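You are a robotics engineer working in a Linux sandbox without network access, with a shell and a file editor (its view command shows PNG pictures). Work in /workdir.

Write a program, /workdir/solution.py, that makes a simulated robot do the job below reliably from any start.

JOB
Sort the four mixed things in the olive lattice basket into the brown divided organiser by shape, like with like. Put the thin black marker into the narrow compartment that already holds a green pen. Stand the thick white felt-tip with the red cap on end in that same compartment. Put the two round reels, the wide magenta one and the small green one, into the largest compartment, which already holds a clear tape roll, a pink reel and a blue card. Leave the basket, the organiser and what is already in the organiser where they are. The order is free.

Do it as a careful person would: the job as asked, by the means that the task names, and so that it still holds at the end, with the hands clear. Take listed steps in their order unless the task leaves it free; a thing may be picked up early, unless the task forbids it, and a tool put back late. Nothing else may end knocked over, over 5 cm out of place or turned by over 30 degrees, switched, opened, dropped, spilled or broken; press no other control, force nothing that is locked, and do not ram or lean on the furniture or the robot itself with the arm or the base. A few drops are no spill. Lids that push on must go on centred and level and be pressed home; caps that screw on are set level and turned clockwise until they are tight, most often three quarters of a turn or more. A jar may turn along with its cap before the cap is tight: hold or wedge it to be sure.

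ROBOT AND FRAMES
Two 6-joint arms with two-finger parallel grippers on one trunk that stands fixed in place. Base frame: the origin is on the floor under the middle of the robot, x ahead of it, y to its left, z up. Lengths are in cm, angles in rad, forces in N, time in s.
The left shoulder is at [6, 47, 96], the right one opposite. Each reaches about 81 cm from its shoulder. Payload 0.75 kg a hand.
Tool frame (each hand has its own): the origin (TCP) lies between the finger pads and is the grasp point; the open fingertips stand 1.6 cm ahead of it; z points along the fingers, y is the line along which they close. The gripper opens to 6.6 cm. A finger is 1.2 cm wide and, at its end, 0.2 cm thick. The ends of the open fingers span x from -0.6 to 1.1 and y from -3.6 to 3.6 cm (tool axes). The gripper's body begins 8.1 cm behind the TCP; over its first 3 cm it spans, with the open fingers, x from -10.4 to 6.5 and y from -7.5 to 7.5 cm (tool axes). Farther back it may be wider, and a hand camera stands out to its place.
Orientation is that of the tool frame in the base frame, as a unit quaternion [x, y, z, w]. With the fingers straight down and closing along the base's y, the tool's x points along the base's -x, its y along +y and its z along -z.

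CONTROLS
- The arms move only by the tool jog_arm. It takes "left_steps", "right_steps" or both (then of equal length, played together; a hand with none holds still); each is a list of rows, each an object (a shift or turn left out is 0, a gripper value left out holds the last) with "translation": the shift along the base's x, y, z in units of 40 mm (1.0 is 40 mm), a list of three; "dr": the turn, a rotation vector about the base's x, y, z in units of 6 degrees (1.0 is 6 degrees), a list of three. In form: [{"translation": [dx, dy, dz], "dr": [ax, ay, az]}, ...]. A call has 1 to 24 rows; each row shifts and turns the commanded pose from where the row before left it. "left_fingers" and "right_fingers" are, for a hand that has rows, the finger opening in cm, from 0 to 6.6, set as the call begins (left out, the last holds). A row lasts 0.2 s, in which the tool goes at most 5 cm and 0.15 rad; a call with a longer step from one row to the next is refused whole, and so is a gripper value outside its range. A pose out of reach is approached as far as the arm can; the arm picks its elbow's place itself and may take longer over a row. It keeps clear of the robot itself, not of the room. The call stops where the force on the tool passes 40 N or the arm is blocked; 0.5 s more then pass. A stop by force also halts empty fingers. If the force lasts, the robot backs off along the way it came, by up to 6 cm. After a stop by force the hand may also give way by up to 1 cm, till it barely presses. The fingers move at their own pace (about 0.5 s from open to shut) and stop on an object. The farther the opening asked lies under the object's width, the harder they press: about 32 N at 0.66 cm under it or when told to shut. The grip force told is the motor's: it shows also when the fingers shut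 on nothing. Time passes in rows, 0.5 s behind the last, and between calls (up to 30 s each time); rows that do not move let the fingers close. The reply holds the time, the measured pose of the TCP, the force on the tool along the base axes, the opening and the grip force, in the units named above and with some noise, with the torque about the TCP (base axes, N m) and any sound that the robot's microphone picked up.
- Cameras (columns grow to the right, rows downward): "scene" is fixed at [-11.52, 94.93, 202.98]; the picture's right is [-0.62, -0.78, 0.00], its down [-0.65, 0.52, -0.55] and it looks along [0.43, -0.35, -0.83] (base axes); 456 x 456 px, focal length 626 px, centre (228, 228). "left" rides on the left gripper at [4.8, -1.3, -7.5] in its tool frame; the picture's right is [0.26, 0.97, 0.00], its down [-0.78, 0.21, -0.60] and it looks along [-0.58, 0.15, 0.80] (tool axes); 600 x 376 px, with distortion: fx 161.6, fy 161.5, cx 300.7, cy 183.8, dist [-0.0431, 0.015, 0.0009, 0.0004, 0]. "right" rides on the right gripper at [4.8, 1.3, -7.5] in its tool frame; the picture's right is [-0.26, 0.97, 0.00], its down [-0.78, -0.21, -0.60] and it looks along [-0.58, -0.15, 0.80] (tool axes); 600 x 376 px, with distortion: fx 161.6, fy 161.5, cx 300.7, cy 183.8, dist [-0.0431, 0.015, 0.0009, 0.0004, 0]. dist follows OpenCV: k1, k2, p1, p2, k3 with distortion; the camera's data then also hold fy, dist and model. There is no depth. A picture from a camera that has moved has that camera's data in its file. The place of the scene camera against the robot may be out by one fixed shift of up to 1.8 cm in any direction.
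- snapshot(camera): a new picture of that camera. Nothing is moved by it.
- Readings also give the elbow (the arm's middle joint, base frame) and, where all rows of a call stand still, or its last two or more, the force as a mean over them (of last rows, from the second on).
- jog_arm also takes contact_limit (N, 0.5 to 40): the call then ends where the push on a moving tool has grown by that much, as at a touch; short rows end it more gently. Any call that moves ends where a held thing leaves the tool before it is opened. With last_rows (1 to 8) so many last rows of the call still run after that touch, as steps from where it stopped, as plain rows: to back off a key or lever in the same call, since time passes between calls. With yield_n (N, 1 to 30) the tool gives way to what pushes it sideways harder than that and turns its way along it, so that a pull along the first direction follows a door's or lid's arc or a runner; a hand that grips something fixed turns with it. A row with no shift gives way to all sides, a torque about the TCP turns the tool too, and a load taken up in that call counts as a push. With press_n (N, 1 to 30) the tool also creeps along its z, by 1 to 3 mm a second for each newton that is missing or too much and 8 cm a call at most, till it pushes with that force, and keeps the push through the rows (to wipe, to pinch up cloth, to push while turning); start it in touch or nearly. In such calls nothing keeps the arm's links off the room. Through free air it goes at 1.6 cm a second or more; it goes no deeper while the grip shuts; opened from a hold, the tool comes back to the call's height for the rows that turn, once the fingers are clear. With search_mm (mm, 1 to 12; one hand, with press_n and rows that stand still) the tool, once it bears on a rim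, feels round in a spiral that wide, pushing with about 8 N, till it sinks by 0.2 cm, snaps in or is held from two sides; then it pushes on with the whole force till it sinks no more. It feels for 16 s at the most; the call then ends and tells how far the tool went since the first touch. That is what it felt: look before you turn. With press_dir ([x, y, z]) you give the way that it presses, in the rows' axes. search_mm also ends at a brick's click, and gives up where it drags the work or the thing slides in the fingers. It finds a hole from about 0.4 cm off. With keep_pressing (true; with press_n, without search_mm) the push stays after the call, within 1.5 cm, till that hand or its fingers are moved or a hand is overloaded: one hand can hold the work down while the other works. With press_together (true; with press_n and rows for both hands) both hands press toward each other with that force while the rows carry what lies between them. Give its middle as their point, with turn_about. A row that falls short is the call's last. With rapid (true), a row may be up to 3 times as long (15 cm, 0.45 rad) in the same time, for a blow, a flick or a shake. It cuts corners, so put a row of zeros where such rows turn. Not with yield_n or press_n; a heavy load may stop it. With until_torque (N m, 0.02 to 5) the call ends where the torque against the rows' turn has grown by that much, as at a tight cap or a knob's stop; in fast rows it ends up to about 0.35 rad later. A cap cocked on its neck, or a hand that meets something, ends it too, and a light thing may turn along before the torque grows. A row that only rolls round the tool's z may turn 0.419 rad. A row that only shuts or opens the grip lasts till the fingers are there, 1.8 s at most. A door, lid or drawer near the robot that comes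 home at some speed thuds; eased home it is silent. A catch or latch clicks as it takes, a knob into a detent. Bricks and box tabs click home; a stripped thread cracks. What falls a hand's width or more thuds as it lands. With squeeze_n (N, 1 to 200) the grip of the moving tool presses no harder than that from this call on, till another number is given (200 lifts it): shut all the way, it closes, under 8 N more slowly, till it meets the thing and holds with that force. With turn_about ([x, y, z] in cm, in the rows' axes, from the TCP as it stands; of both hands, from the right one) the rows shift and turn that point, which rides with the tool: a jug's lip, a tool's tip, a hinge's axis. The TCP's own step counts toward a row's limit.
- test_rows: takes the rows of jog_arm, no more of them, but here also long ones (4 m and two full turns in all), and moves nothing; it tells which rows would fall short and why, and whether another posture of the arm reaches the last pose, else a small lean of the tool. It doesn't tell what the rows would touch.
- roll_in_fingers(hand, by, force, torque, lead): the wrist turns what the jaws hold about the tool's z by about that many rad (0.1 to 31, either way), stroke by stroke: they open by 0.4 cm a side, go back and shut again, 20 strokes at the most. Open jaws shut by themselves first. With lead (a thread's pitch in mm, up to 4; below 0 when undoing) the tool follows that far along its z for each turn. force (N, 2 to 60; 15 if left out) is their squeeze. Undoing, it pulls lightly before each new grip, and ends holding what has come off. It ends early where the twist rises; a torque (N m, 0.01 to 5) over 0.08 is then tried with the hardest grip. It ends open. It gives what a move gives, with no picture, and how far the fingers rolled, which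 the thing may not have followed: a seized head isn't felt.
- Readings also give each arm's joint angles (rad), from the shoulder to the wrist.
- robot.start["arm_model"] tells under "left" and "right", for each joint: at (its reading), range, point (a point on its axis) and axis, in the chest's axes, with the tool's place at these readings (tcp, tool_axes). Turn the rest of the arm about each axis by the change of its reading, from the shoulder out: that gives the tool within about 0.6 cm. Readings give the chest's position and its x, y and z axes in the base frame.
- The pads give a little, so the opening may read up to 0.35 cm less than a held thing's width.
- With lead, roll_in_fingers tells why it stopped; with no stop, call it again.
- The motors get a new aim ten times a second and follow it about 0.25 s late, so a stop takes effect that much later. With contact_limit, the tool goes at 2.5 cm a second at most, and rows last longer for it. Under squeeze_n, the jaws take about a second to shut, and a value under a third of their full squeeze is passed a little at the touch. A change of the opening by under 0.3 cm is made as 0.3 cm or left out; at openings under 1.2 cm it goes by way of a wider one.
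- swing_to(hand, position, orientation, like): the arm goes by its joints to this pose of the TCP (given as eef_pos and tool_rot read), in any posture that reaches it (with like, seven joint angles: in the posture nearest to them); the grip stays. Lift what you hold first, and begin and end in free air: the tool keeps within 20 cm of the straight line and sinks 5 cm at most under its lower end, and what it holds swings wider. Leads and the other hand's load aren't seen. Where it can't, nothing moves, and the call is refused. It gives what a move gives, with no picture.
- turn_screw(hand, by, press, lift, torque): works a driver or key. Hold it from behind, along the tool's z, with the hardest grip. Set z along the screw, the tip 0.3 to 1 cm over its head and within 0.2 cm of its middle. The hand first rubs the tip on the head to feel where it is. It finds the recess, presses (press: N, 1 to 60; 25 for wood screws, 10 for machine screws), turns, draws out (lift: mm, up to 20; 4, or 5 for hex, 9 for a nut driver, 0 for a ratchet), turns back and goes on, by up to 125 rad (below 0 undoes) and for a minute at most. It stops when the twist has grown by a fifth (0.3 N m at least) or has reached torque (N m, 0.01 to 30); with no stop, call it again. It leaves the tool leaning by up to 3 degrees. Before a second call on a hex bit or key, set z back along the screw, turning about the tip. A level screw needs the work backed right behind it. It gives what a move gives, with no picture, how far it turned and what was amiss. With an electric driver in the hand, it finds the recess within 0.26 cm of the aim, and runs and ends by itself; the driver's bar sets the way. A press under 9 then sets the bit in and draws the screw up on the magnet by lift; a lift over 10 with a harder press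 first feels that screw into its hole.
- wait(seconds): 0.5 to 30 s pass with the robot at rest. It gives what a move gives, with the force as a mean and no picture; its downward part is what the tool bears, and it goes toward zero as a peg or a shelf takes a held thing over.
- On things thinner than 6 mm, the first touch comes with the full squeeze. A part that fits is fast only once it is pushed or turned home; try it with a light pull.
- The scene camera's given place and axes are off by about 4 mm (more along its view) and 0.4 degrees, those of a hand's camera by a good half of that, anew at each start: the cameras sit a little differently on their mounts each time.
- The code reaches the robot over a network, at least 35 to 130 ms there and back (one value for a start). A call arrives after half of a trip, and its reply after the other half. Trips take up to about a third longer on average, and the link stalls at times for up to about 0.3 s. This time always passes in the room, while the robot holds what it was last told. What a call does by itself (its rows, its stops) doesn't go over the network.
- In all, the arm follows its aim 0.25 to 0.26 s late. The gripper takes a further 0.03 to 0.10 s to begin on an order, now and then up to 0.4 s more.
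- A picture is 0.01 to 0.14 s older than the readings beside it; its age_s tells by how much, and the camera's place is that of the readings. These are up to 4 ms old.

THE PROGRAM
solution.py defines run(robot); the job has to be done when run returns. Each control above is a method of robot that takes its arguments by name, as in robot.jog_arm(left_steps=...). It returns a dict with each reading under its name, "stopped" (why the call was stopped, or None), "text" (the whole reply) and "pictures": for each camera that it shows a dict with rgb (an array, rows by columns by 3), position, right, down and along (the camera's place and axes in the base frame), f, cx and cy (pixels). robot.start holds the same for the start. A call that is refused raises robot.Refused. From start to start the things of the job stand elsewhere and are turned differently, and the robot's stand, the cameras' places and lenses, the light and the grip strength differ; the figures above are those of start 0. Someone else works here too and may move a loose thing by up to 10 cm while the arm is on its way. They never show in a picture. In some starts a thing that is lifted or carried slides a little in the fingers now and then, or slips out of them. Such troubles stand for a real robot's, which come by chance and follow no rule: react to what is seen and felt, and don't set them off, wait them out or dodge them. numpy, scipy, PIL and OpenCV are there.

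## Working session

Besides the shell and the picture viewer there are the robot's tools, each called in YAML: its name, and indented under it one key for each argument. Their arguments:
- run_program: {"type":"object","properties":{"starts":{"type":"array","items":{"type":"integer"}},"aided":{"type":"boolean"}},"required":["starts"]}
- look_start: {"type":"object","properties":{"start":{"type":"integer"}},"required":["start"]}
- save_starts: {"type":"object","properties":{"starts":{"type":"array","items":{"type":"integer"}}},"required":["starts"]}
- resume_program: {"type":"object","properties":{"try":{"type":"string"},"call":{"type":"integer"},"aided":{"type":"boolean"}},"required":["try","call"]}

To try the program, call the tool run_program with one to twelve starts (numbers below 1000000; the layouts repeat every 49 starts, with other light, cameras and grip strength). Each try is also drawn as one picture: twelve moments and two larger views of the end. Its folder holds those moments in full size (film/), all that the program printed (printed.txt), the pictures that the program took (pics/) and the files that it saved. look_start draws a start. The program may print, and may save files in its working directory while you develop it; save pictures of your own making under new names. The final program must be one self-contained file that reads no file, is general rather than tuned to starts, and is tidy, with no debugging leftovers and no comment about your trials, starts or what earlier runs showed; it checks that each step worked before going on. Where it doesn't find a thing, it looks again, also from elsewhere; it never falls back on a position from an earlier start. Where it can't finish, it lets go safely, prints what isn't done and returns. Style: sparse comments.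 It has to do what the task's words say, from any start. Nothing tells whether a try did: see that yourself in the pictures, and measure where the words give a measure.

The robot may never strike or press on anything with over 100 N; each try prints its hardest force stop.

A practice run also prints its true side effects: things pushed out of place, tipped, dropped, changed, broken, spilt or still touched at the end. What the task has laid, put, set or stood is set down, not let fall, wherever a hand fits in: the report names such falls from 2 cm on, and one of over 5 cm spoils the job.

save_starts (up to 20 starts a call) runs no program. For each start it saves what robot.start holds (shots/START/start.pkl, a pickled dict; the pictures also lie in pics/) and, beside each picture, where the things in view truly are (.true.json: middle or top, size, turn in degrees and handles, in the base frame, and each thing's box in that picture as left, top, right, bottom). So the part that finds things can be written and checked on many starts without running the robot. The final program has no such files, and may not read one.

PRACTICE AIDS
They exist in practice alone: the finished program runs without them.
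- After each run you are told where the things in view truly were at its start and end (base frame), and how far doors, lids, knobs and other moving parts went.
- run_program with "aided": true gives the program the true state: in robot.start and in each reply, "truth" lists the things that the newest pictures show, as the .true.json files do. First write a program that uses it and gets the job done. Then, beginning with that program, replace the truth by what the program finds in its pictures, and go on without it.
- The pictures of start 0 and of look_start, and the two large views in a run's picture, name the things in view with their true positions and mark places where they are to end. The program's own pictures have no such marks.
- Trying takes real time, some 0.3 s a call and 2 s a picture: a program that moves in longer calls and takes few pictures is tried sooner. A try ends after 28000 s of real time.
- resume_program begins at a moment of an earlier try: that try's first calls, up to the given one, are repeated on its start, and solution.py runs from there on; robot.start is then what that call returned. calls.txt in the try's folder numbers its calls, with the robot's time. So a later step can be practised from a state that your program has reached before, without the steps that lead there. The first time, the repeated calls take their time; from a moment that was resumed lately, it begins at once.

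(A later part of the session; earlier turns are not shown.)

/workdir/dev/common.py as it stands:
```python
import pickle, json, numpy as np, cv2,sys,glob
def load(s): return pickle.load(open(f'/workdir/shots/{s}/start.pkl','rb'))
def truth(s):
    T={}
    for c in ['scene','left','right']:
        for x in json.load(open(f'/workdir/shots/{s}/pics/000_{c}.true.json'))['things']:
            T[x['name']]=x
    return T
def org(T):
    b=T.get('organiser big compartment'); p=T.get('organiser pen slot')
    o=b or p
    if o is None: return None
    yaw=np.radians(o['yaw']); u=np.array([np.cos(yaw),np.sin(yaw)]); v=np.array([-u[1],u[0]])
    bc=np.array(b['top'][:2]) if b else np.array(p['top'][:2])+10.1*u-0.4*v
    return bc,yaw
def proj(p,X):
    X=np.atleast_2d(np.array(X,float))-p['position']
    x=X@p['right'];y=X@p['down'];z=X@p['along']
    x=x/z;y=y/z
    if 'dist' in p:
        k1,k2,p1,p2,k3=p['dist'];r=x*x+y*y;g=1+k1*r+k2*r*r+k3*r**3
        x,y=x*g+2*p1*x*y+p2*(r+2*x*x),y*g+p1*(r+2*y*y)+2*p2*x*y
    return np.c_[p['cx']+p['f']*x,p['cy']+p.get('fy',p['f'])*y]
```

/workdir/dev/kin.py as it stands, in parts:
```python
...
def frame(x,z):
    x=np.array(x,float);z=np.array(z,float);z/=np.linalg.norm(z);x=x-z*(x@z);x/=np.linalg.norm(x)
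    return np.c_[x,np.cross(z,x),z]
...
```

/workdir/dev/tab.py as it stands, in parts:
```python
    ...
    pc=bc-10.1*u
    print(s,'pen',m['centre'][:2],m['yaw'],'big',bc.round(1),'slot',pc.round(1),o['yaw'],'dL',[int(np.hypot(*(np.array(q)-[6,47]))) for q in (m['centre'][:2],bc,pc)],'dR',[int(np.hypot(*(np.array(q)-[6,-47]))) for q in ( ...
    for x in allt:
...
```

View /tmp/a.png

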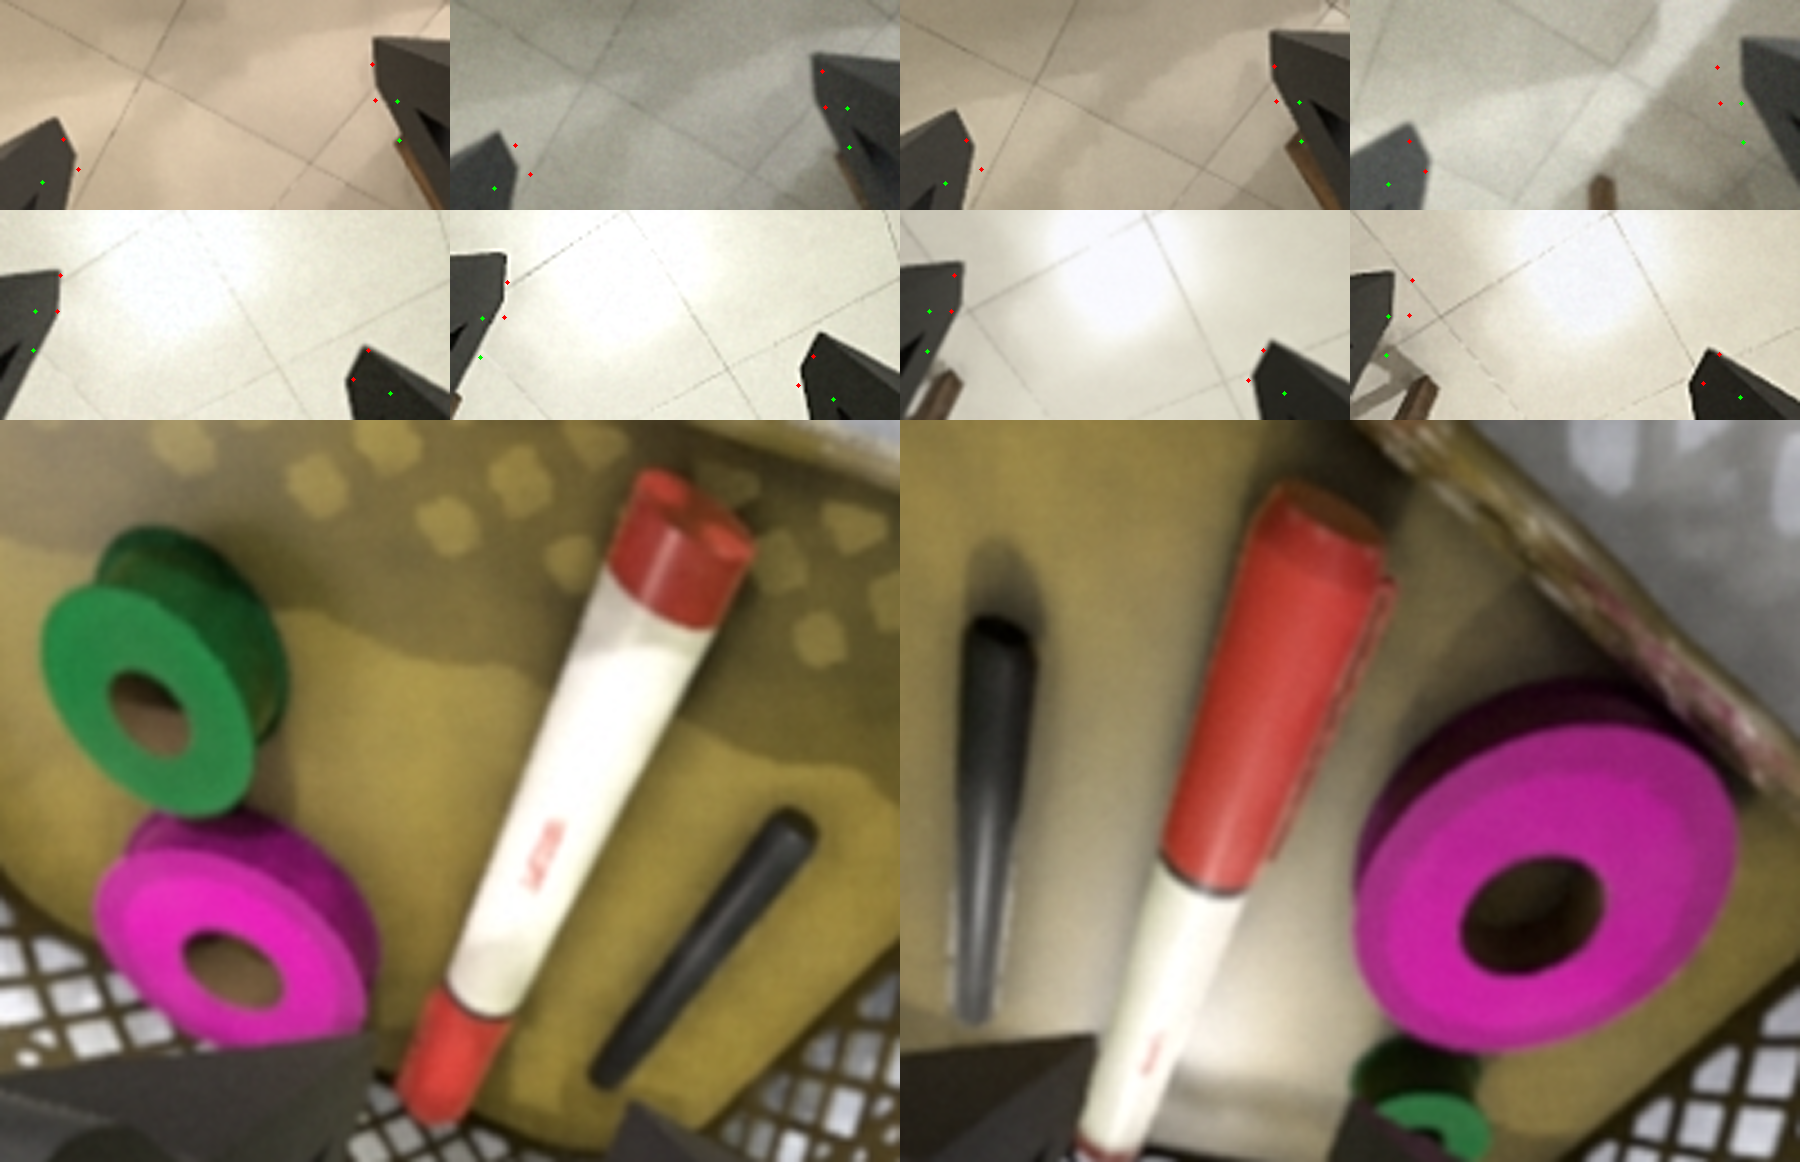

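```bash
cd /workdir; mkdir -p src; cat > src/a_base.py <<'E'
import itertools

import cv2
import numpy as np
from scipy.ndimage import map_coordinates
from scipy.spatial.transform import Rotation

UP = np.array([0.0, 0.0, 1.0])
TABLE = 76.0


# ---------------------------------------------------------------- geometry

def unit(v):
    v = np.asarray(v, float)
    return v / np.maximum(np.linalg.norm(v, axis=-1, keepdims=True), 1e-9)


def rot(v):
    return cv2.Rodrigues(np.asarray(v, float))[0]


def rotvec(r):
    return Rotation.from_matrix(r).as_rotvec()


def pose(p=(0, 0, 0), r=None):
    t = np.eye(4)
    t[:3, 3] = p
    if r is not None:
        t[:3, :3] = r
    return t


def flat_pose(x, y, yaw, z=TABLE):
    return pose((x, y, z), rot(yaw * UP))


def inv(t):
    return pose(-t[:3, :3].T @ t[:3, 3], t[:3, :3].T)


def apply(t, pts):
    return np.asarray(pts, float) @ t[:3, :3].T + t[:3, 3]


def shifted(t, d):
    return pose(t[:3, 3] + d, t[:3, :3])


def nudged(t, d):
    """t shifted by d[:3] and turned about its own origin by d[3:], in the outer axes."""
    return pose(t[:3, 3] + d[:3], rot(d[3:]) @ t[:3, :3])


def gap(a, b):
    """The d with nudged(a, d) == b."""
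    return np.r_[b[:3, 3] - a[:3, 3], rotvec(b[:3, :3] @ a[:3, :3].T)]


def axes(x, z):
    z = unit(z)
    x = unit(x - z * np.dot(x, z))
    return np.c_[x, np.cross(z, x), z]


def heading(a):
    return np.array([np.cos(a), np.sin(a), 0.0])


def line(a, b, step):
    a, b = np.asarray(a, float), np.asarray(b, float)
    n = max(1, int(round(np.linalg.norm(b - a) / step)))
    return a + (np.arange(n)[:, None] + 0.5) / n * (b - a)


def ring(radius, z, n=48):
    a = np.arange(n) * 2 * np.pi / n
    return np.c_[radius * np.cos(a), radius * np.sin(a), np.full(n, z)]


def at_height(poly, z):
    return np.c_[poly, np.full(len(poly), z)]


def sides(poly):
    return zip(poly, np.roll(poly, -1, axis=0))


def both(a, b):
    """Signed distance to the common part of two shapes that meet at a right angle."""
    return np.hypot(np.maximum(a, 0), np.maximum(b, 0)) + np.minimum(np.maximum(a, b), 0)


def span(x, lo, hi):
    return np.maximum(lo - x, x - hi)


def polygon_gap(p, poly):
    """Signed distance to a convex anticlockwise polygon."""
    d = [(p[..., :2] - a) @ unit([b[1] - a[1], a[0] - b[0]]) for a, b in sides(np.asarray(poly, float))]
    return np.max(d, axis=0)


def box_gap(p, lo, hi):
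    d = span(p, np.array(lo), np.array(hi))
    return both(both(d[..., 0], d[..., 1]), d[..., 2])


def rod_gap(p, a, b, radius):
    a, b = np.asarray(a, float), np.asarray(b, float)
    s = np.clip((p - a) @ (b - a) / np.dot(b - a, b - a), 0, 1)
    return np.linalg.norm(p - a - s[..., None] * (b - a), axis=-1) - radius


def drum_gap(p, middle, axis, radius, length):
    h = (p - middle) @ axis
    r = np.linalg.norm(p - middle - h[..., None] * axis, axis=-1)
    return both(r - radius, np.abs(h) - length / 2)


E
cat > src/c_view.py <<'E'
# ---------------------------------------------------------------- pictures and edge fitting

# Colour directions (RGB) in which a surface stands out from what lies beside it.
BRIGHT = np.array([0.33, 0.33, 0.33])
DARK = -BRIGHT
BROWN = np.array([1.0, 0.0, -1.0])
OLIVE = np.array([0.1, 0.2, -0.9])
PINK = np.array([0.7, -1.0, 0.7])
MAGENTA = np.array([0.5, -0.6, 0.6])
GREEN = np.array([-0.7, 1.0, 0.0])
RED = np.array([0.9, -0.9, 0.0])
WHITE = np.array([0.0, 0.1, 0.7])


def sample(img, uv, border=0):
    flat = np.asarray(uv, np.float32).reshape(-1, 2)
    padded = np.pad(flat, ((0, -len(flat) % 256), (0, 0))).reshape(-1, 256, 2)
    out = cv2.remap(img, padded, None, cv2.INTER_LINEAR, borderValue=[border] * 4)
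    return out.reshape((-1,) + img.shape[2:])[:len(flat)].reshape(uv.shape[:-1] + img.shape[2:])


class View:
    """A picture with its lens, its place and its colour slopes."""

    def __init__(self, pic):
        self.rgb = np.asarray(pic["rgb"], np.float32)
        self.f = np.array([pic["f"], pic.get("fy", pic["f"])])
        self.centre = np.array([pic["cx"], pic["cy"]])
        self.dist = np.array(pic.get("dist", np.zeros(5)), float)
        self.place = pose(pic["position"], axes(np.array(pic["right"]), pic["along"]))
        self.free = np.ones(self.rgb.shape[:2], np.float32)
        soft = cv2.GaussianBlur(self.rgb, (0, 0), 0.7)
        level = cv2.GaussianBlur(self.rgb, (0, 0), 4) + 25
        self.slope = [cv2.Sobel(soft, cv2.CV_32F, dx, 1 - dx) / (8 * level) for dx in (1, 0)]

    def pixels(self, p):
        """Pixels of points given in the camera's own frame; far outside for those out of sight."""
        z = np.maximum(p[..., 2], 1e-3)
        x, y = p[..., 0] / z, p[..., 1] / z
        k1, k2, p1, p2, k3 = self.dist
        r = np.minimum(x * x + y * y, 7)
        g = 1 + r * (k1 + r * (k2 + r * k3))
        xy = np.stack([x * g + 2 * p1 * x * y + p2 * (r + 2 * x * x),
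                       y * g + 2 * p2 * x * y + p1 * (r + 2 * y * y)], -1)
        return np.clip(self.centre + self.f * xy, -5000, 5000)

    def project(self, p):
        return self.pixels(apply(inv(self.place), p))

    def on_level(self, uv, z):
        """Where the rays through these pixels meet the level z."""
        k = np.array([[self.f[0], 0, self.centre[0]], [0, self.f[1], self.centre[1]], [0, 0, 1]])
        xy = cv2.undistortPoints(np.asarray(uv, float).reshape(-1, 1, 2), k, self.dist)[:, 0]
        rays = np.c_[xy, np.ones(len(xy))] @ self.place[:3, :3].T
        return self.place[:3, 3] + rays * (z - self.place[2, 3]) / np.minimum(rays[:, 2:], -1e-3)

    def sees(self, p):
        return sample(self.free, self.project(p)) > 0.99


class Edges:
    """Points on a model's edges. Seen from the camera, the coloured side lies left of the tangent."""

    def __init__(self):
        self.p, self.t, self.colour = np.zeros((3, 0, 3))

    def add(self, p, t, colour):
        self.p = np.r_[self.p, p]
        self.t = np.r_[self.t, np.broadcast_to(unit(t), p.shape)]
        self.colour = np.r_[self.colour, np.broadcast_to(colour, p.shape)]

    def add_line(self, a, b, colour, step=0.4):
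        self.add(line(a, b, step), np.subtract(b, a), colour)

    def add_loop(self, poly, colour, step=0.4):
        for a, b in sides(poly):
            self.add_line(a, b, colour, step)

    def keep(self, mask):
        self.p, self.t, self.colour = self.p[mask], self.t[mask], self.colour[mask]
        return self


def unhidden(p, eye, gap_of, reach=12.0, start=0.6, depth=0.08):
    """Which points have a line of sight to the eye past the solid with signed distance gap_of."""
    way = eye - p
    s = np.minimum(np.arange(start, reach, 0.3)[None], np.linalg.norm(way, axis=1)[:, None])
    return gap_of(p[:, None] + s[..., None] * unit(way)[:, None]).min(axis=1, initial=9) > -depth


def edge_profiles(view, edges, to_camera, offsets):
    uv = view.pixels(apply(to_camera, edges.p))
    t = unit(view.pixels(apply(to_camera, edges.p + 0.05 * edges.t)) - uv)
    normal = np.c_[t[:, 1], -t[:, 0]]
    spots = uv[:, None] + offsets[None, :, None] * normal[:, None]
    slope = sum(sample(g, spots) * normal[:, None, i:i + 1] for i, g in enumerate(view.slope))
    strength = np.einsum("nkc,nc->nk", slope, edges.colour) * (sample(view.free, spots) > 0.5)
    return uv, normal, strength


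def settle(view, edges, placing, sigma, d, reaches):
    """Draws the model's edges onto the picture's; placing(d) takes the model to the camera's frame."""
    info = np.diag(sigma ** -2.0)
    rows = np.arange(len(edges.p))
    for reach in reaches:
        step = max(0.5, reach / 8)
        offsets = np.arange(-2 * reach - step, 2 * reach + step + 1e-6, step)
        uv, normal, s = edge_profiles(view, edges, placing(d), offsets)
        mid = s[:, 1:-1]
        worth = np.where((mid >= s[:, :-2]) & (mid > s[:, 2:]), np.minimum(mid, 0.1 + 0.3 * mid), 0)
        k = np.argmax(worth * np.exp(-0.5 * (offsets[1:-1] / reach) ** 2), axis=1) + 1
        a, b, c = s[rows, k - 1], s[rows, k], s[rows, k + 1]
        miss = offsets[k] + step * np.clip(0.5 * (a - c) / np.minimum(a - 2 * b + c, -1e-6), -1, 1)
        trust = np.clip((worth[rows, k - 1] - 0.015) / 0.06, 0, 1)
        jac = np.stack([np.sum((view.pixels(apply(placing(d + 1e-3 * e), edges.p)) - uv) * normal, 1) / 1e-3
                        for e in np.eye(len(d))], 1)
        scale = max(0.6, 0.4 * reach)
        move = np.zeros(len(d))
        for width in (2.5 * scale, 1.5 * scale, scale):
            w = trust / (1 + ((miss - jac @ move) / width) ** 2) ** 2 / (2 * scale) ** 2
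            info = jac.T @ (jac * w[:, None]) + np.diag(sigma ** -2.0)
            move = np.linalg.solve(info, jac.T @ (w * miss) - d / sigma ** 2)
        d = d + move
    return d, np.linalg.inv(info)


def edge_match(view, edges, to_camera):
    """The share of the model's edges that the picture bears out."""
    s = edge_profiles(view, edges, to_camera, np.array([-0.7, 0, 0.7]))[2].max(axis=1)
    return float(np.mean(np.clip(s / 0.08, 0, 1)))


def fit(view, edges_from, placing, sigma, tries=1, reach=4.0):
    """Best placing(d) within the spread sigma. Returns d, the match (0 to 1) and d's covariance."""
    sigma = np.asarray(sigma, float)

    def visible(d):
        edges = edges_from(inv(placing(d))[:3, 3])
        if len(edges.p):
            edges.keep(sample(view.free, view.pixels(apply(placing(d), edges.p))) > 0.99)
        return edges

    def merit(edges, d):
        return edge_match(view, edges, placing(d)) - 0.004 * np.sum((d / sigma) ** 2)

    zero = np.zeros(len(sigma))
    edges = visible(zero)
    if len(edges.p) < 8:
        return zero, 0.0, np.diag(sigma ** 2)
    starts = [zero] + list(np.random.default_rng(0).normal(size=(tries - 1, len(sigma))) * sigma * 0.8)
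    found = [settle(view, edges, placing, sigma, d, reach * np.array([1.5, 1, 0.7, 0.5, 0.4]))[0] for d in starts]
    results = []
    for d in sorted(found, key=lambda d: -merit(edges, d))[:3]:
        edges = visible(d)
        if len(edges.p) >= 8:
            d, cov = settle(view, edges, placing, sigma, d, (3, 2, 1.5, 1.5, 1, 1))
            results.append((merit(edges, d), d, edge_match(view, edges, placing(d)), cov))
    return max(results, key=lambda r: r[0])[1:] if results else (zero, 0.0, np.diag(sigma ** 2))


E
cat > /tmp/t.py <<'E'
import sys; sys.path.insert(0,'/workdir/dev')
from common import *
exec(open('/workdir/src/a_base.py').read());exec(open('/workdir/src/c_view.py').read())
from scipy.optimize import least_squares
# finger lines: params xa,xb,zt,thick, slope -x edge, slope +x edge, inner slope, outer slope
def fedges(P,w,eye):
    xa,xb,zt,th,sa,sb,si,so,dw=P
    E=Edges()
    for g in (1,-1):
        y=w/2+dw
        segs=[((xa,g*y,zt),(xb,g*y,zt),0.1),((xa-sa*3.5,g*(y+si*3.5),zt-3.5),(xa-sa*.15,g*(y+si*.15),zt-.15),0.2),((xb+sb*.15,g*(y+th+so*.15),zt-.15),(xb+sb*2.5,g*(y+th+so*2.5),zt-2.5),0.15)]
        for a,b,st in segs:
            n={0.1:6,0.2:16,0.15:16}[st];a=np.array(a);b=np.array(b)
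            if g<0:a,b=b,a
            E.add(a+(np.arange(n)[:,None]+1)/(n+1)*(b-a),b-a,DARK)
    return E
P=np.array([-.15,.6,1.6,.15,.34,.25,.09,.45,0])
V=[]
for s in range(49):
    d=load(s)
    for h in ('left','right'):
        v=View(d['pictures'][h]);H=pose(d[h+'_eef_pos'],Rotation.from_quat(d[h+'_tool_rot']).as_matrix())
        V.append((v,inv(H)@v.place,d[h+'_gripper_width']))
for s in (0,7,8):
    for tag,h,r,p in pickle.load(open(f'/workdir/runs/006_start{s}/log.pkl','rb')):pass
sig=np.array([.2,.2,.2,.003,.003,.003])
for it in range(4):
    D=[];obs=[]
    for v,M,w in V:
        pl=lambda d:inv(nudged(M,d))
        d,m,c=fit(v,lambda e:fedges(P,w,e),pl,sig,tries=4,reach=5)
        if m<.85: continue
        D.append(d);E=fedges(P,w,0);off=np.arange(-4,4.1,.25)
        uv,n,S=edge_profiles(v,E,pl(d),off);k=S.argmax(1)
        obs.append((v,M,w,uv+n*off[k][:,None],n,S.max(1)>.08,d))
    D=np.array(D);print(len(D),D.mean(0).round(3),D.std(0).round(3))
    # shape + per-view shift (eliminated linearly)
    def res(Q):
        out=[]
        for v,M,w,q,n,ok,d in obs:
            E=fedges(Q,w,0);f=lambda e:((v.pixels(apply(inv(nudged(M,np.r_[e,0,0,0])),E.p))-q)*n).sum(1)[ok]
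            e=d[:3];r=f(e);J=np.stack([(f(e+1e-3*k)-r)/1e-3 for k in np.eye(3)],1)
            W=1/(1+(r/1)**2);x=np.linalg.solve(J.T@(J*W[:,None])+np.eye(3)*25,-J.T@(r*W)-25*e)
            out.append((r+J@x)*np.sqrt(W));out.append((e+x)*5)
        return np.r_[np.concatenate(out),(Q-[-.15,.6,1.6,.15,.34,.25,.09,.45,0])*[1,1,1,1,1,1,100,1,1]*10]
    o=least_squares(res,P,max_nfev=6,diff_step=None);P=o.x;print(P.round(3),np.std(o.fun))
print(np.mean([M[:3,3]*[1,np.sign(M[1,3]),1] for v,M,w in V],0),np.std([M[:3,3]*[1,np.sign(M[1,3]),1] for v,M,w in V],0))
print(np.corrcoef(np.c_[D[:,:3],[o[1][:3,3]-[4.8,1.3*np.sign(o[1][1,3]),-7.5] for o in obs]].T).round(2))
E
time python3 /tmp/t.py
```

```text
0 nan nan/tmp/t.py:36: RuntimeWarning: Mean of empty slice.
  D=np.array(D);print(len(D),D.mean(0).round(3),D.std(0).round(3))
numpy/_core/_methods.py:144: RuntimeWarning: invalid value encountered in scalar divide
  ret = ret.dtype.type(ret / rcount)
numpy/_core/_methods.py:222: RuntimeWarning: Degrees of freedom <= 0 for slice
  ret = _var(a, axis=axis, dtype=dtype, out=out, ddof=ddof,
numpy/_core/_methods.py:180: RuntimeWarning: invalid value encountered in divide
  arrmean = um.true_divide(arrmean, div, out=arrmean,
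numpy/_core/_methods.py:214: RuntimeWarning: invalid value encountered in scalar divide
  ret = ret.dtype.type(ret / rcount)
Traceback (most recent call last):
  File "/tmp/t.py", line 46, in <module>
    o=least_squares(res,P,max_nfev=6,diff_step=None);P=o.x;print(P.round(3),np.std(o.fun))
  File "/tmp/t.py", line 45, in res
    return np.r_[np.concatenate(out),(Q-[-.15,.6,1.6,.15,.34,.25,.09,.45,0])*[1,1,1,1,1,1,100,1,1]*10]
                 ~~~~~~~~~~~~~~^^^^^
ValueError: need at least one array to concatenate

real	0m6.177s
user	0m4.839s
sys	0m1.234s
```

```bash
cd /workdir; sed -i 's/if g<0:a,b=b,a/if g>0:a,b=b,a/' /tmp/t.py; time python3 /tmp/t.py 2>&1 | tail -22
```

```text
94 [-0.058  0.051 -0.217 -0.    -0.001 -0.   ] [0.199 0.136 0.141 0.    0.    0.   ]
[-0.303  0.681  1.904  0.221  0.344  0.203  0.091  0.425  0.102] 0.32492810762233865
93 [-0.004  0.049  0.006 -0.    -0.    -0.   ] [0.218 0.142 0.192 0.001 0.    0.001]
[-0.178  0.804  1.803  0.267  0.342  0.207  0.09   0.42   0.108] 0.32323880597082777
93 [ 0.136  0.049 -0.093 -0.     0.    -0.   ] [0.218 0.142 0.191 0.001 0.    0.001]
[-0.13   0.843  1.986  0.269  0.345  0.209  0.091  0.416  0.124] 0.3549447503756085
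93 [ 0.198  0.05   0.03  -0.     0.    -0.   ] [0.22  0.144 0.193 0.001 0.    0.001]
[-0.025  0.9    1.573  0.315  0.345  0.212  0.09   0.409  0.014] 0.3586187477534759
[ 4.76177141  1.27118704 -7.48676643] [0.05868629 0.05416811 0.01779524]
[[ 1.    0.05 -0.5  -0.41 -0.04 -0.1 ]
 [ 0.05  1.    0.06  0.08 -0.33  0.05]
 [-0.5   0.06  1.    0.22  0.02 -0.05]
 [-0.41  0.08  0.22  1.    0.01  0.03]
 [-0.04 -0.33  0.02  0.01  1.    0.01]
 [-0.1   0.05 -0.05  0.03  0.01  1.  ]]
real	0m24.031s
user	0m25.458s
sys	0m0.811s
```

```bash
cd /workdir; cat > /tmp/u.py <<'E'
src=open('/tmp/t.py').read()
exec(src.split("P=np.array([-.15")[0])
P=np.array([-.16,.8,1.6,.22,.344,.207,.09,.42,0]);sig=np.array([.2,.2,.2,.003,.003,.003])
def cal(p,r,h):
    v=View(p);H=pose(r[h+'_eef_pos'],Rotation.from_quat(r[h+'_tool_rot']).as_matrix());M=inv(H)@v.place
    return fit(v,lambda e:fedges(P,r[h+'_gripper_width'],e),lambda d:inv(nudged(M,d)),sig,tries=4,reach=5),M
D=[]
for s in range(49):
    d=load(s)
    for h in ('left','right'):
        (e,m,c),M=cal(d['pictures'][h],d,h)
        if m>.85:D.append(np.r_[e[:3]*[1,1 if h=='left' else -1,1],m])
print(np.mean(D,0).round(3),np.std(D,0).round(3),np.sqrt(np.diag(c)).round(3))
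for tag,h,r,p in pickle.load(open(f'/workdir/runs/006_start0/log.pkl','rb'))[:20]:
    (e,m,c),M=cal(p,r,h);print(tag[:8],r[h+'_gripper_width'],e[:3].round(2),round(m,2),M[:3,3].round(2))
E
python3 /tmp/u.py
```

```text
[-0.006  0.016 -0.006  0.957] [0.213 0.145 0.187 0.04 ] [0.029 0.034 0.052 0.003 0.003 0.003]
basket 6.59 [-0.32  0.19 -0.07] 0.91 [ 4.85 -1.24 -7.5 ]
magenta  4.5 [-0.33  0.14 -0.09] 0.72 [ 4.86 -1.18 -7.51]
green th 4.5 [-0.35  0.14 -0.09] 0.83 [ 4.85 -1.19 -7.5 ]
up 3.5 [-0.32  0.2  -0.11] 0.81 [ 4.85 -1.26 -7.51]
marker p 3.5 [-0.27  0.27 -0.05] 0.77 [ 4.78 -1.33 -7.51]
up 3.5 [-0.34  0.2  -0.1 ] 0.79 [ 4.84 -1.26 -7.48]
marker p 3.5 [-0.29  0.09 -0.08] 0.91 [ 4.76 -1.14 -7.48]
up 3.5 [-0.34  0.2  -0.09] 0.78 [ 4.83 -1.26 -7.49]
black ma 3.5 [-0.27  0.27 -0.07] 0.7 [ 4.8  -1.33 -7.51]
up 3.5 [-0.36  0.21 -0.13] 0.78 [ 4.88 -1.25 -7.47]
black ma 3.5 [-0.29  0.11 -0.09] 0.9 [ 4.77 -1.17 -7.44]
basket 6.59 [-0.31  0.2  -0.08] 0.92 [ 4.84 -1.27 -7.53]
org 6.59 [-0.3   0.25 -0.08] 0.95 [ 4.84 -1.31 -7.52]
reel 2.17 [-0.33  0.28 -0.05] 0.84 [ 4.83 -1.33 -7.51]
reel 2.17 [-0.31  0.14 -0.11] 0.6 [ 4.81 -1.21 -7.5 ]
reel 2.17 [-0.22  0.25 -0.05] 0.67 [ 4.73 -1.33 -7.51]
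org 1.86 [-0.33  0.23 -0.  ] 0.81 [ 4.84 -1.27 -7.53]
pen 1.86 [-0.21  0.19 -0.03] 0.67 [ 4.7  -1.28 -7.55]
pen 1.86 [-0.21  0.18 -0.03] 0.67 [ 4.69 -1.25 -7.55]
up 1.86 [-0.21  0.16 -0.02] 0.64 [ 4.7  -1.25 -7.59]
```

```bash
cd /workdir; cat > src/b_shapes.py <<'E'
# ---------------------------------------------------------------- the gripper's shape (tool frame)

TIP = np.array([0.32, 0.0, 1.6])
# Sections of a finger: distance behind the tip, x from, x to, inner and outer y beyond half the opening.
FINGER = np.array([[0.0, -0.16, 0.80, 0.00, 0.22],
                   [2.5, -1.02, 1.32, 0.22, 1.27],
                   [4.6, -1.74, 1.80, 0.41, 2.10],
                   [5.3, -1.98, 2.35, 0.48, 2.35],
                   [5.8, -2.15, 2.80, 0.52, 2.50],
                   [6.3, -2.35, 2.90, 0.56, 2.58],
                   [6.9, -2.45, 2.65, 0.62, 2.60],
                   [7.3, -2.00, 2.20, 0.65, 2.60],
                   [9.2, -2.00, 2.20, 0.70, 2.60]])
# Rail, motor, wrist, camera, camera stalk, bracket and the block on it.
BODY = [((-2.3, -7.6, -10.3), (2.3, 7.6, -7.5)), ((-3.4, -3.0, -14.0), (3.4, 3.0, -8.8)),
        ((-3.0, -3.8, -23.0), (3.0, 3.8, -14.0)), ((4.0, -2.5, -9.4), (6.5, 2.5, -7.1)),
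        ((2.3, -1.8, -9.4), (4.0, 1.8, -8.2)), ((-6.0, -2.0, -13.6), (-3.4, 2.0, -11.2)),
        ((-10.5, -2.4, -14.2), (-6.0, 2.4, -10.0))]


def finger_sections(width, side):
    return np.array([[(x, side * (width / 2 + y), TIP[2] - d) for x, y in ((x0, y0), (x1, y0), (x1, y1), (x0, y1))]
                     for d, x0, x1, y0, y1 in FINGER])


def finger_points(width, step=0.45):
    pts = []
    for side in (1, -1):
        sections = finger_sections(width, side)
        for lo, hi in zip(sections, sections[1:]):
            coarse = step * (1 if lo[0, 2] > -3.5 else 2)
            for s in np.linspace(0, 1, int(np.ceil((lo[0, 2] - hi[0, 2]) / coarse)), endpoint=False):
                loop = lo + s * (hi - lo)
                pts += [loop] + [line(a, b, 2 * coarse) for a, b in sides(loop) if np.linalg.norm(b - a) > 1]
    return np.concatenate(pts)


def body_points(step=1.6):
    pts = []
    for lo, hi in BODY:
        p = np.array(list(itertools.product(*[np.linspace(a, b, 1 + int(np.ceil((b - a) / step)))
                                              for a, b in zip(lo, hi)])))
        pts.append(p[box_gap(p, lo, hi) > -1e-6])
    return np.concatenate(pts)


BODY_POINTS = body_points()


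def fingertip_edges(width):
    edges = Edges()
    for side in (1, -1):
        tip, back = finger_sections(width, side)[:2]
        for a, b in ((tip[0], tip[1]), (back[0], tip[0]), (tip[2], back[2])):
            a, b = (b, a) if side > 0 else (a, b)
            edges.add_line(a + 0.08 * (b - a), b + 0.08 * (a - b), DARK, 0.14)
    return edges


def blot(view, points, margin=3):
    """Takes the outline of a convex set of points (camera frame) out of the picture's free part."""
    points = points[points[:, 2] > 0.2]
    if len(points) > 2:
        hull = cv2.convexHull(np.int32(np.round(view.pixels(points))))
        cv2.fillConvexPoly(view.free, hull, 0)
        cv2.polylines(view.free, [hull], True, 0, 2 * margin)


def blot_fingers(view, width, mount):
    for side in (1, -1):
        sections = finger_sections(width, side)
        for lo, hi in zip(sections, sections[1:]):
            outline = np.concatenate([line(a, b, 0.2) for loop in (lo, hi) for a, b in sides(loop)] + [lo, hi])
            blot(view, apply(inv(mount), outline))
    view.free[-36:] = 0


# ---------------------------------------------------------------- the organiser
# Its frame lies on the table under the middle of the largest compartment, x away from the pen slot.

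RIM, FLOOR = 6.6, 0.6
OUTER = np.array([(-13.2, -5.1), (9.0, -5.9), (9.0, 11.3), (-12.0, 12.9)])
SLOT = np.array([(-12.1, -3.85), (-8.4, -4.0), (-7.95, 4.55), (-11.6, 4.7)])
LARGE = np.array([(-7.25, -4.05), (6.95, -4.55), (7.05, 3.7), (-6.9, 4.5)])
STICK_BINS = (np.array([(-10.3, 7.05), (-0.1, 6.5), (0.1, 10.6), (-9.95, 11.2)]),
              np.array([(0.5, 6.45), (7.9, 6.0), (7.9, 10.1), (0.7, 10.55)]))
RIBBON = np.array([(-10.4, 3.7), (-2.35, -4.85), (-1.9, -4.45), (-9.95, 4.15)])
CARD = np.array([(-7.0, 2.6, 0.6), (-2.0, 2.3, 0.6), (-1.7, 5.0, 9.2), (-6.7, 5.1, 9.3)])
GREEN_PEN = ((-9.12, 1.95, 1.15), (-9.48, -4.3, 7.4), 0.4)
TAPE = (np.array([3.1, -0.15, 4.6]), unit([1, 0, 0]), 4.05, 2.2)
STICKS = (((5.5, 6.2, 5.5), (9.2, 10.2, 8.7)), ((-3.2, 6.6, 5.5), (1.2, 10.6, 7.9)),
          ((-10.4, 7.0, 5.5), (-8.8, 10.4, 7.2)), ((-7.8, 10.4, 5.5), (-4.6, 11.9, 8.3)))


def walls_gap(p):
    hollow = np.min([polygon_gap(p, c) for c in (SLOT, LARGE) + STICK_BINS], axis=0)
    walls = both(np.maximum(polygon_gap(p, OUTER), -hollow), p[..., 2] - RIM)
    return np.minimum(walls, both(polygon_gap(p, OUTER), p[..., 2] - FLOOR))


def ribbon_gap(p):
    return both(polygon_gap(p, RIBBON), np.abs(p[..., 2] - RIM) - 0.05)


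def contents_gap(p):
    frame = pose(CARD.mean(axis=0), axes(CARD[1] - CARD[0], np.cross(CARD[1] - CARD[0], CARD[3] - CARD[0])))
    card = box_gap(apply(inv(frame), p), (-2.55, -4.55, -0.1), (2.55, 4.55, 0.1))
    return np.min([card, drum_gap(p, *TAPE), rod_gap(p, *GREEN_PEN)] + [box_gap(p, *b) for b in STICKS], axis=0)


def organiser_gap(p):
    return np.min([walls_gap(p), ribbon_gap(p), contents_gap(p)], axis=0)


def add_prism_outline(edges, poly, low, high, eye, colour):
    faces = [np.cross(np.r_[b - a, 0], UP) @ (eye - np.r_[a, 0]) > 0 for a, b in sides(poly)]
    for i, (a, b) in enumerate(sides(poly)):
        z = low if faces[i] else high
        a, b = a + 0.8 * unit(b - a), b + 0.8 * unit(a - b)
        edges.add_line(np.r_[a, z], np.r_[b, z], colour, 0.5)


def organiser_edges(eye):
    edges = Edges()
    for hollow in (SLOT, LARGE) + STICK_BINS:
        edges.add_loop(at_height(hollow, RIM)[::-1], BRIGHT)
    edges.keep(ribbon_gap(edges.p) > 0.25)
    edges.add_loop(at_height(RIBBON, RIM + 0.03), PINK, 0.3)
    add_prism_outline(edges, OUTER, 0.2, RIM - 0.2, eye, BROWN)
    return edges.keep(unhidden(edges.p, eye, lambda p: contents_gap(p) - 0.2, start=0.0))


E
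cat > dev/lib.py <<'E'
import sys,os; sys.path.insert(0,'/workdir/dev')
from common import *
import glob as _g
for _f in sorted(_g.glob('/workdir/src/*.py')): exec(compile(open(_f).read(),_f,'exec'))
def tool(r,h): return pose(r[h+'_eef_pos'],Rotation.from_quat(r[h+'_tool_rot']).as_matrix())
def draw(v,E,T,S=2,im=None,col=(0,255,0)):
    if im is None: im=cv2.resize(v.rgb[:,:,::-1].astype(np.uint8),None,fx=S,fy=S,interpolation=cv2.INTER_CUBIC)
    if len(E.p)==0: return im
    uv,n,s=edge_profiles(v,E,T,np.array([-.7,0,.7]))
    for q,k in zip(uv,s.max(1)):
        if sample(v.free,q[None])[0]>.9: cv2.circle(im,tuple(np.int32(((q+.5)*S-.5)*8)),6,col if k>.04 else (0,0,255),-1,shift=3)
    return im
def montage(ims,cols,name='/tmp/a.png'):
    ims=list(ims)
    while len(ims)%cols: ims.append(ims[0]*0)
    cv2.imwrite(name,np.vstack([np.hstack(ims[i:i+cols]) for i in range(0,len(ims),cols)]))
E
cat > /tmp/t.py <<'E'
exec(open('/workdir/dev/lib.py').read())
import time
ims=[];OUT=[]
for s in (0,7,8):
    L=pickle.load(open(f'/workdir/runs/006_start{s}/log.pkl','rb'));o=org(truth(s));O=flat_pose(*o[0],o[1])
    M={}
    for tag,h,r,p in L:
        if r[h+'_gripper_width']>6 and h not in M:
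            v=View(p);m=inv(tool(r,h))@v.place
            d,k,c=fit(v,lambda e:fingertip_edges(r[h+'_gripper_width']),lambda d:inv(shifted(m,d)),[.25]*3,4,5);M[h]=shifted(m,d);print(h,k,d.round(2))
    on=False
    for i,(tag,h,r,p) in enumerate(L):
        on|=tag=='org'
        if not on: continue
        v=View(p);H=tool(r,h);blot_fingers(v,r[h+'_gripper_width'],M[h]);t=time.time()
        pl=lambda d:inv(nudged(H,d)@M[h])@O
        d,k,c=fit(v,organiser_edges,pl,[.8]*3+[.06]*3,24,6)
        print(s,i,tag,round(k,2),d[:3].round(2),np.degrees(d[3:]).round(1),'sd',np.sqrt(np.diag(c))[:3].round(2),np.degrees(np.sqrt(np.diag(c))[3:]).round(1),'tool',np.degrees(H[:3,:3].T@d[3:]).round(1),np.round(np.delete(r[h+'_joint angles'],2),2),round(time.time()-t,1))
        OUT.append((s,i,tag,h,r,p,M[h],O,d,k,c))
        if s==7 and tag!='up':
            im=draw(v,organiser_edges(inv(pl(d))[:3,3]),pl(d),1.5)
            cs,_=cv2.findContours(cv2.resize(np.uint8(v.free),None,fx=1.5,fy=1.5),1,1);cv2.drawContours(im,cs,-1,(255,128,0),1);ims.append(im)
montage(ims[:4]+ims[5:9],2);pickle.dump(OUT,open('/tmp/orgfits.pkl','wb'))
E
python3 /tmp/t.py
```

```text
left 0.9057093836982552 [-0.34  0.2  -0.05]
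0 12 org 0.98 [ 0.27 -0.18  0.14] [-3.1 -0.3  5.4] sd [0.12 0.1  0.08] [0.4 0.4 0.1] tool [ 1.5 -0.2 -6. ] [-0.02  0.33  1.44  0.    1.09  0.  ] 0.3
0 13 reel 0.94 [0.05 0.14 0.1 ] [-3.9 -0.7  5.4] sd [0.04 0.03 0.02] [0.2 0.3 0.1] tool [ 2.5 -0.6 -6.2] [-0.    0.7   1.13 -0.    1.08  0.02] 0.2
0 14 reel 0.94 [0.01 0.   0.12] [-2.8 -0.9  4.9] sd [0.05 0.03 0.04] [0.3 0.4 0.1] tool [ 1.1  2.8 -4.9] [-0.    0.95  0.64  0.    1.57  1.52] 0.2
0 15 reel 0.92 [0.08 0.   0.07] [-3.  -0.9  5.1] sd [0.05 0.08 0.02] [0.5 0.2 0.1] tool [-0.6 -3.1 -5. ] [-0.    0.95  0.63  0.    1.58 -1.48] 0.2
0 16 org 0.98 [ 0.29 -0.19  0.15] [-3.  -0.3  5.3] sd [0.14 0.13 0.08] [0.5 0.5 0.2] tool [ 1.6 -0.2 -5.8] [-0.02  0.36  1.38  0.    1.16 -0.01] 0.2
0 17 pen 1.0 [-0.25  0.96 -0.55] [-5.4 -0.6  3.9] sd [0.14 0.11 0.1 ] [0.4 0.5 0.3] tool [ 1.4 -2.7 -5.9] [ 0.42  0.36  1.82 -1.41  0.9  -1.14] 0.2
0 18 pen 0.99 [-0.34  1.04 -0.53] [-5.4 -0.8  4.3] sd [0.09 0.07 0.08] [0.4 0.4 0.3] tool [ 1.6 -2.6 -6.3] [ 0.42  0.42  1.85 -1.48  0.89 -1.04] 0.2
0 19 up 0.99 [-0.21  0.8  -0.59] [-5.2 -0.6  3.9] sd [0.17 0.13 0.12] [0.5 0.6 0.3] tool [ 1.1 -2.7 -5.9] [ 0.43  0.32  1.79 -1.33  0.92 -1.28] 0.2
0 20 pen 0.99 [-0.13  0.5  -0.79] [-3.5 -1.9  3.4] sd [0.11 0.09 0.09] [0.4 0.4 0.2] tool [ 1.8 -3.  -3.9] [ 0.46  0.73  1.19 -1.06  1.6  -1.19] 0.2
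0 21 pen 0.98 [-0.22  0.59 -0.75] [-3.6 -2.   3.6] sd [0.08 0.06 0.09] [0.4 0.3 0.2] tool [ 1.9 -3.1 -4.1] [ 0.46  0.77  1.21 -1.06  1.57 -1.12] 0.2
0 22 up 0.98 [-0.1   0.49 -0.74] [-3.5 -2.   3.2] sd [0.13 0.11 0.11] [0.4 0.4 0.2] tool [ 1.4 -3.1 -3.8] [ 0.46  0.72  1.13 -1.06  1.65 -1.27] 0.2
0 23 pen 0.97 [0.31 1.02 0.42] [-5.3  1.2  4.2] sd [0.12 0.16 0.16] [0.5 0.5 0.2] tool [ 1.1  2.  -6.5] [-0.09  0.28  1.99 -1.43 -0.58 -2.08] 0.2
0 24 pen 0.97 [0.36 1.15 0.45] [-5.5  1.4  4.2] sd [0.09 0.12 0.13] [0.4 0.5 0.2] tool [ 1.3  1.8 -6.7] [-0.09  0.32  2.01 -1.31 -0.6  -2.23] 0.2
0 25 up 0.94 [-0.13 -0.24  0.56] [-1.6 -0.   3.2] sd [0.55 0.56 0.17] [1.9 1.8 0.4] tool [ 2.1  1.  -2.7] [-0.09  0.21  1.95 -1.63 -0.59 -1.86] 0.2
0 26 pen 0.98 [ 0.24 -0.35  0.41] [0.2 2.3 2.4] sd [0.35 0.43 0.36] [1.7 1.6 0.4] tool [ 1.1 -0.8 -3. ] [-0.22  0.55  1.5  -1.98 -1.31 -1.96] 0.2
0 27 pen 0.95 [ 0.26 -0.16  0.42] [0.3 2.3 2.6] sd [0.27 0.33 0.32] [1.6 1.6 0.5] tool [ 1.4 -0.9 -3.1] [-0.22  0.6   1.51 -1.96 -1.28 -2.03] 0.2
0 28 up 0.97 [ 0.12 -0.52  0.44] [0.2 2.1 2.4] sd [0.38 0.49 0.39] [1.7 1.5 0.5] tool [ 1.3 -0.7 -2.9] [-0.22  0.54  1.45 -2.   -1.35 -1.87] 0.2
right 0.9165750249623026 [-0.39 -0.26  0.4 ]
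7 10 org 0.97 [ 0.39 -0.12 -0.04] [0.3 0.1 1.8] sd [0.1  0.13 0.06] [0.4 0.3 0.2] tool [-0.6  0.3 -1.7] [-0.66 -0.18  2.1  -0.    0.95  0.  ] 0.2
7 11 reel 0.91 [ 0.22 -0.05 -0.06] [ 0.1 -0.4  2.1] sd [0.04 0.07 0.02] [0.4 0.2 0.1] tool [-0.8 -0.2 -1.9] [-0.7   0.22  1.92  0.02  0.78 -0.05] 0.2
7 12 reel 0.92 [ 0.1  -0.06  0.  ] [ 0.8 -0.6  1.9] sd [0.04 0.03 0.02] [0.2 0.2 0.2] tool [-0.1 -1.  -1.9] [-0.7   0.35  1.7   0.    1.11 -1.53] 0.2
7 13 reel 0.95 [ 0.23 -0.27 -0.01] [1.5 0.1 1.9] sd [0.06 0.06 0.04] [0.3 0.5 0.2] tool [ 1.   1.2 -2. ] [-0.7   0.35  1.7   0.    1.11  1.46] 0.2
7 14 org 0.97 [ 0.37 -0.17 -0.02] [0.6 0.1 1.9] sd [0.11 0.15 0.06] [0.4 0.3 0.2] tool [-0.9  0.4 -1.8] [-0.66 -0.19  2.04 -0.    1.02  0.01] 0.2
7 15 pen 0.97 [ 0.16 -0.28  0.13] [-2.1 -0.9  0.4] sd [0.17 0.15 0.1 ] [0.7 0.6 0.3] tool [-0.6  1.1 -2.1] [-1.26  0.23  2.03  1.38  1.01  1.03] 0.2
7 16 pen 0.97 [ 0.19 -0.39 -0.01] [-1.7 -0.8  0.3] sd [0.14 0.1  0.08] [0.5 0.7 0.2] tool [-0.5  0.9 -1.6] [-1.26  0.3   2.05  1.44  1.    0.93] 0.2
7 17 up 0.99 [-0.06 -0.71  0.06] [-0.6 -1.6  0.7] sd [0.22 0.21 0.08] [0.7 0.7 0.4] tool [ 0.4  1.6 -0.8] [-1.27  0.19  1.98  1.31  1.03  1.18] 0.2
7 18 pen 0.99 [ 0.09 -0.24 -0.03] [-1.2 -2.6  0.7] sd [0.16 0.08 0.1 ] [0.3 0.6 0.2] tool [-0.5  1.4 -2.5] [-1.27  0.57  1.46  1.    1.63  1.02] 0.2
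7 19 pen 0.98 [ 0.21 -0.26  0.04] [-1.3 -2.2  0.6] sd [0.11 0.05 0.09] [0.3 0.5 0.2] tool [-0.5  1.  -2.4] [-1.27  0.62  1.48  1.    1.6   0.96] 0.2
7 20 up 0.98 [ 0.04 -0.26 -0.1 ] [-1.2 -2.6  0.7] sd [0.22 0.11 0.11] [0.4 0.8 0.2] tool [-0.4  1.4 -2.6] [-1.27  0.56  1.42  1.    1.69  1.1 ] 0.2
7 21 pen 1.0 [-0.2   0.02 -0.41] [-1.1 -0.3  1.3] sd [0.46 0.34 0.17] [1.7 2.3 0.4] tool [ 1.1  1.2 -0.7] [-0.68  0.09  2.26  1.23 -0.55  2.26] 0.2
7 22 pen 0.99 [-0.19 -0.07 -0.42] [-1.  -0.4  1.1] sd [0.43 0.31 0.17] [1.8 2.5 0.5] tool [ 1.   1.1 -0.5] [-0.68  0.14  2.29  1.08 -0.59  2.44] 0.2
7 23 up 0.99 [-0.14 -0.04 -0.44] [-0.6  0.1  0.9] sd [0.53 0.44 0.19] [1.7 2.  0.4] tool [ 0.6  0.6 -0.7] [-0.68 -0.    2.22  1.47 -0.52  1.98] 0.2
7 24 pen 0.99 [-0.1  -0.01 -0.56] [ 1.  -0.2  0.5] sd [0.46 0.43 0.22] [2.  2.1 0.4] tool [ 0.3 -1.  -0.4] [-0.5   0.34  1.86  1.92 -1.23  2.1 ] 0.2
7 25 pen 1.0 [ 0.01  0.09 -0.41] [0.4 0.2 0.2] sd [0.4  0.38 0.22] [2.2 2.3 0.5] tool [ 0.1 -0.3 -0.4] [-0.49  0.4   1.87  1.9  -1.21  2.18] 0.2
7 26 up 1.0 [-0.12 -0.18 -0.48] [1.6 0.1 0.6] sd [0.5  0.37 0.22] [1.4 1.9 0.4] tool [ 0.3 -1.4 -1. ] [-0.49  0.31  1.81  1.96 -1.27  1.99] 0.2
left 0.6683485402763364 [ 0.17 -0.02 -0.09]
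right 0.6469648917623424 [0.14 0.17 0.08]
8 12 org 0.95 [-0.01  0.34  0.22] [1.6 0.3 0.1] sd [0.1  0.13 0.08] [0.4 0.3 0.2] tool [-1.4 -0.8  0.3] [ 0.71  0.04  1.84  0.    0.98 -0.  ] 0.2
8 13 reel 0.91 [-0.13  0.33  0.1 ] [ 1.1 -0.2 -0.3] sd [0.02 0.04 0.02] [0.2 0.1 0.1] tool [-0.6 -0.9  0.4] [ 0.74  0.43  1.58 -0.01  0.9   0.03] 0.2
8 14 reel 0.96 [-0.19  0.33  0.03] [1.6 0.1 0. ] sd [0.05 0.08 0.03] [0.3 0.3 0.2] tool [ 0.8 -1.4 -0. ] [ 0.74  0.58  1.31 -0.    1.26 -1.46] 0.2
8 15 reel 0.98 [-0.25  0.29 -0.04] [ 2.2 -0.2 -0.2] sd [0.04 0.03 0.04] [0.2 0.3 0.1] tool [-1.7  1.4  0.1] [0.74 0.59 1.3  0.   1.27 1.52] 0.2
8 16 org 0.98 [0.12 0.37 0.19] [1.7 0.6 0.2] sd [0.12 0.15 0.08] [0.4 0.3 0.2] tool [-1.6 -0.6  0.3] [ 0.71  0.04  1.79 -0.    1.04  0.  ] 0.2
8 17 pen 1.0 [ 0.21 -0.71 -0.33] [-0.7 -0.6 -2.4] sd [0.3  0.33 0.11] [1.4 1.2 0.4] tool [-2.5 -0.6  0.5] [0.7  0.32 1.87 1.68 0.55 1.13] 0.2
8 18 pen 0.99 [ 0.32 -0.83 -0.36] [-0.7  0.  -2.8] sd [0.12 0.09 0.08] [0.5 0.5 0.2] tool [-2.5 -0.6  1.2] [0.7  0.39 1.9  1.81 0.56 0.97] 0.2
8 19 up 1.0 [ 0.3  -0.49 -0.15] [-0.9 -0.5 -2.3] sd [0.46 0.41 0.19] [1.5 1.8 0.4] tool [-2.4 -0.7  0.5] [0.7  0.29 1.84 1.49 0.55 1.35] 0.2
8 20 pen 1.0 [ 0.24 -0.18  0.08] [ 1.4 -0.6 -2.6] sd [0.46 0.32 0.19] [1.3 2.2 0.5] tool [-2.8  1.   0.2] [0.56 0.63 1.36 1.17 1.29 1.25] 0.2
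8 21 pen 1.0 [ 0.25 -0.01 -0.02] [ 0.2 -0.7 -2.6] sd [0.42 0.29 0.19] [1.5 2.6 0.6] tool [-2.6 -0.1  0.5] [0.56 0.68 1.38 1.18 1.27 1.18] 0.2
8 22 up 1.0 [ 0.23 -0.12  0.08] [ 1.4 -0.5 -2.3] sd [0.48 0.39 0.21] [1.4 1.9 0.5] tool [-2.5  1.2  0.1] [0.56 0.62 1.31 1.14 1.33 1.34] 0.2
8 23 pen 0.95 [-0.18 -1.42 -0.24] [-1.5  0.1 -2.5] sd [0.09 0.08 0.09] [0.3 0.4 0.2] tool [-2.9 -0.3 -0.1] [ 1.17  0.49  1.67  1.78 -0.91  1.92] 0.2
8 24 pen 0.94 [-0.18 -1.43 -0.2 ] [-1.4 -0.  -2.6] sd [0.07 0.07 0.08] [0.3 0.4 0.2] tool [-2.9 -0.2 -0. ] [ 1.17  0.5   1.7   1.72 -0.91  2.02] 0.2
8 25 up 0.96 [-0.23 -1.38 -0.33] [-1.5  0.5 -2.4] sd [0.2  0.16 0.15] [0.6 0.8 0.3] tool [-2.8 -0.7 -0.1] [ 1.17  0.43  1.63  1.85 -0.94  1.79] 0.2
8 26 pen 0.96 [-0.68 -1.24 -0.2 ] [-1.5  2.1 -2.1] sd [0.12 0.15 0.21] [0.6 0.6 0.3] tool [-2.9 -0.9 -1.2] [ 1.2   0.87  0.92  2.08 -1.67  1.84] 0.2
8 27 pen 0.96 [-0.76 -1.31 -0.09] [-1.5  1.7 -1.9] sd [0.11 0.1  0.18] [0.4 0.6 0.4] tool [-2.7 -0.6 -1.1] [ 1.2   0.91  0.94  2.09 -1.65  1.91] 0.2
8 28 up 0.95 [-0.76 -1.04 -0.36] [-2.2  1.8 -2.1] sd [0.15 0.12 0.13] [0.4 0.6 0.3] tool [-3.1 -0.4 -1.6] [ 1.2   0.88  0.84  2.07 -1.72  1.75] 0.2
```

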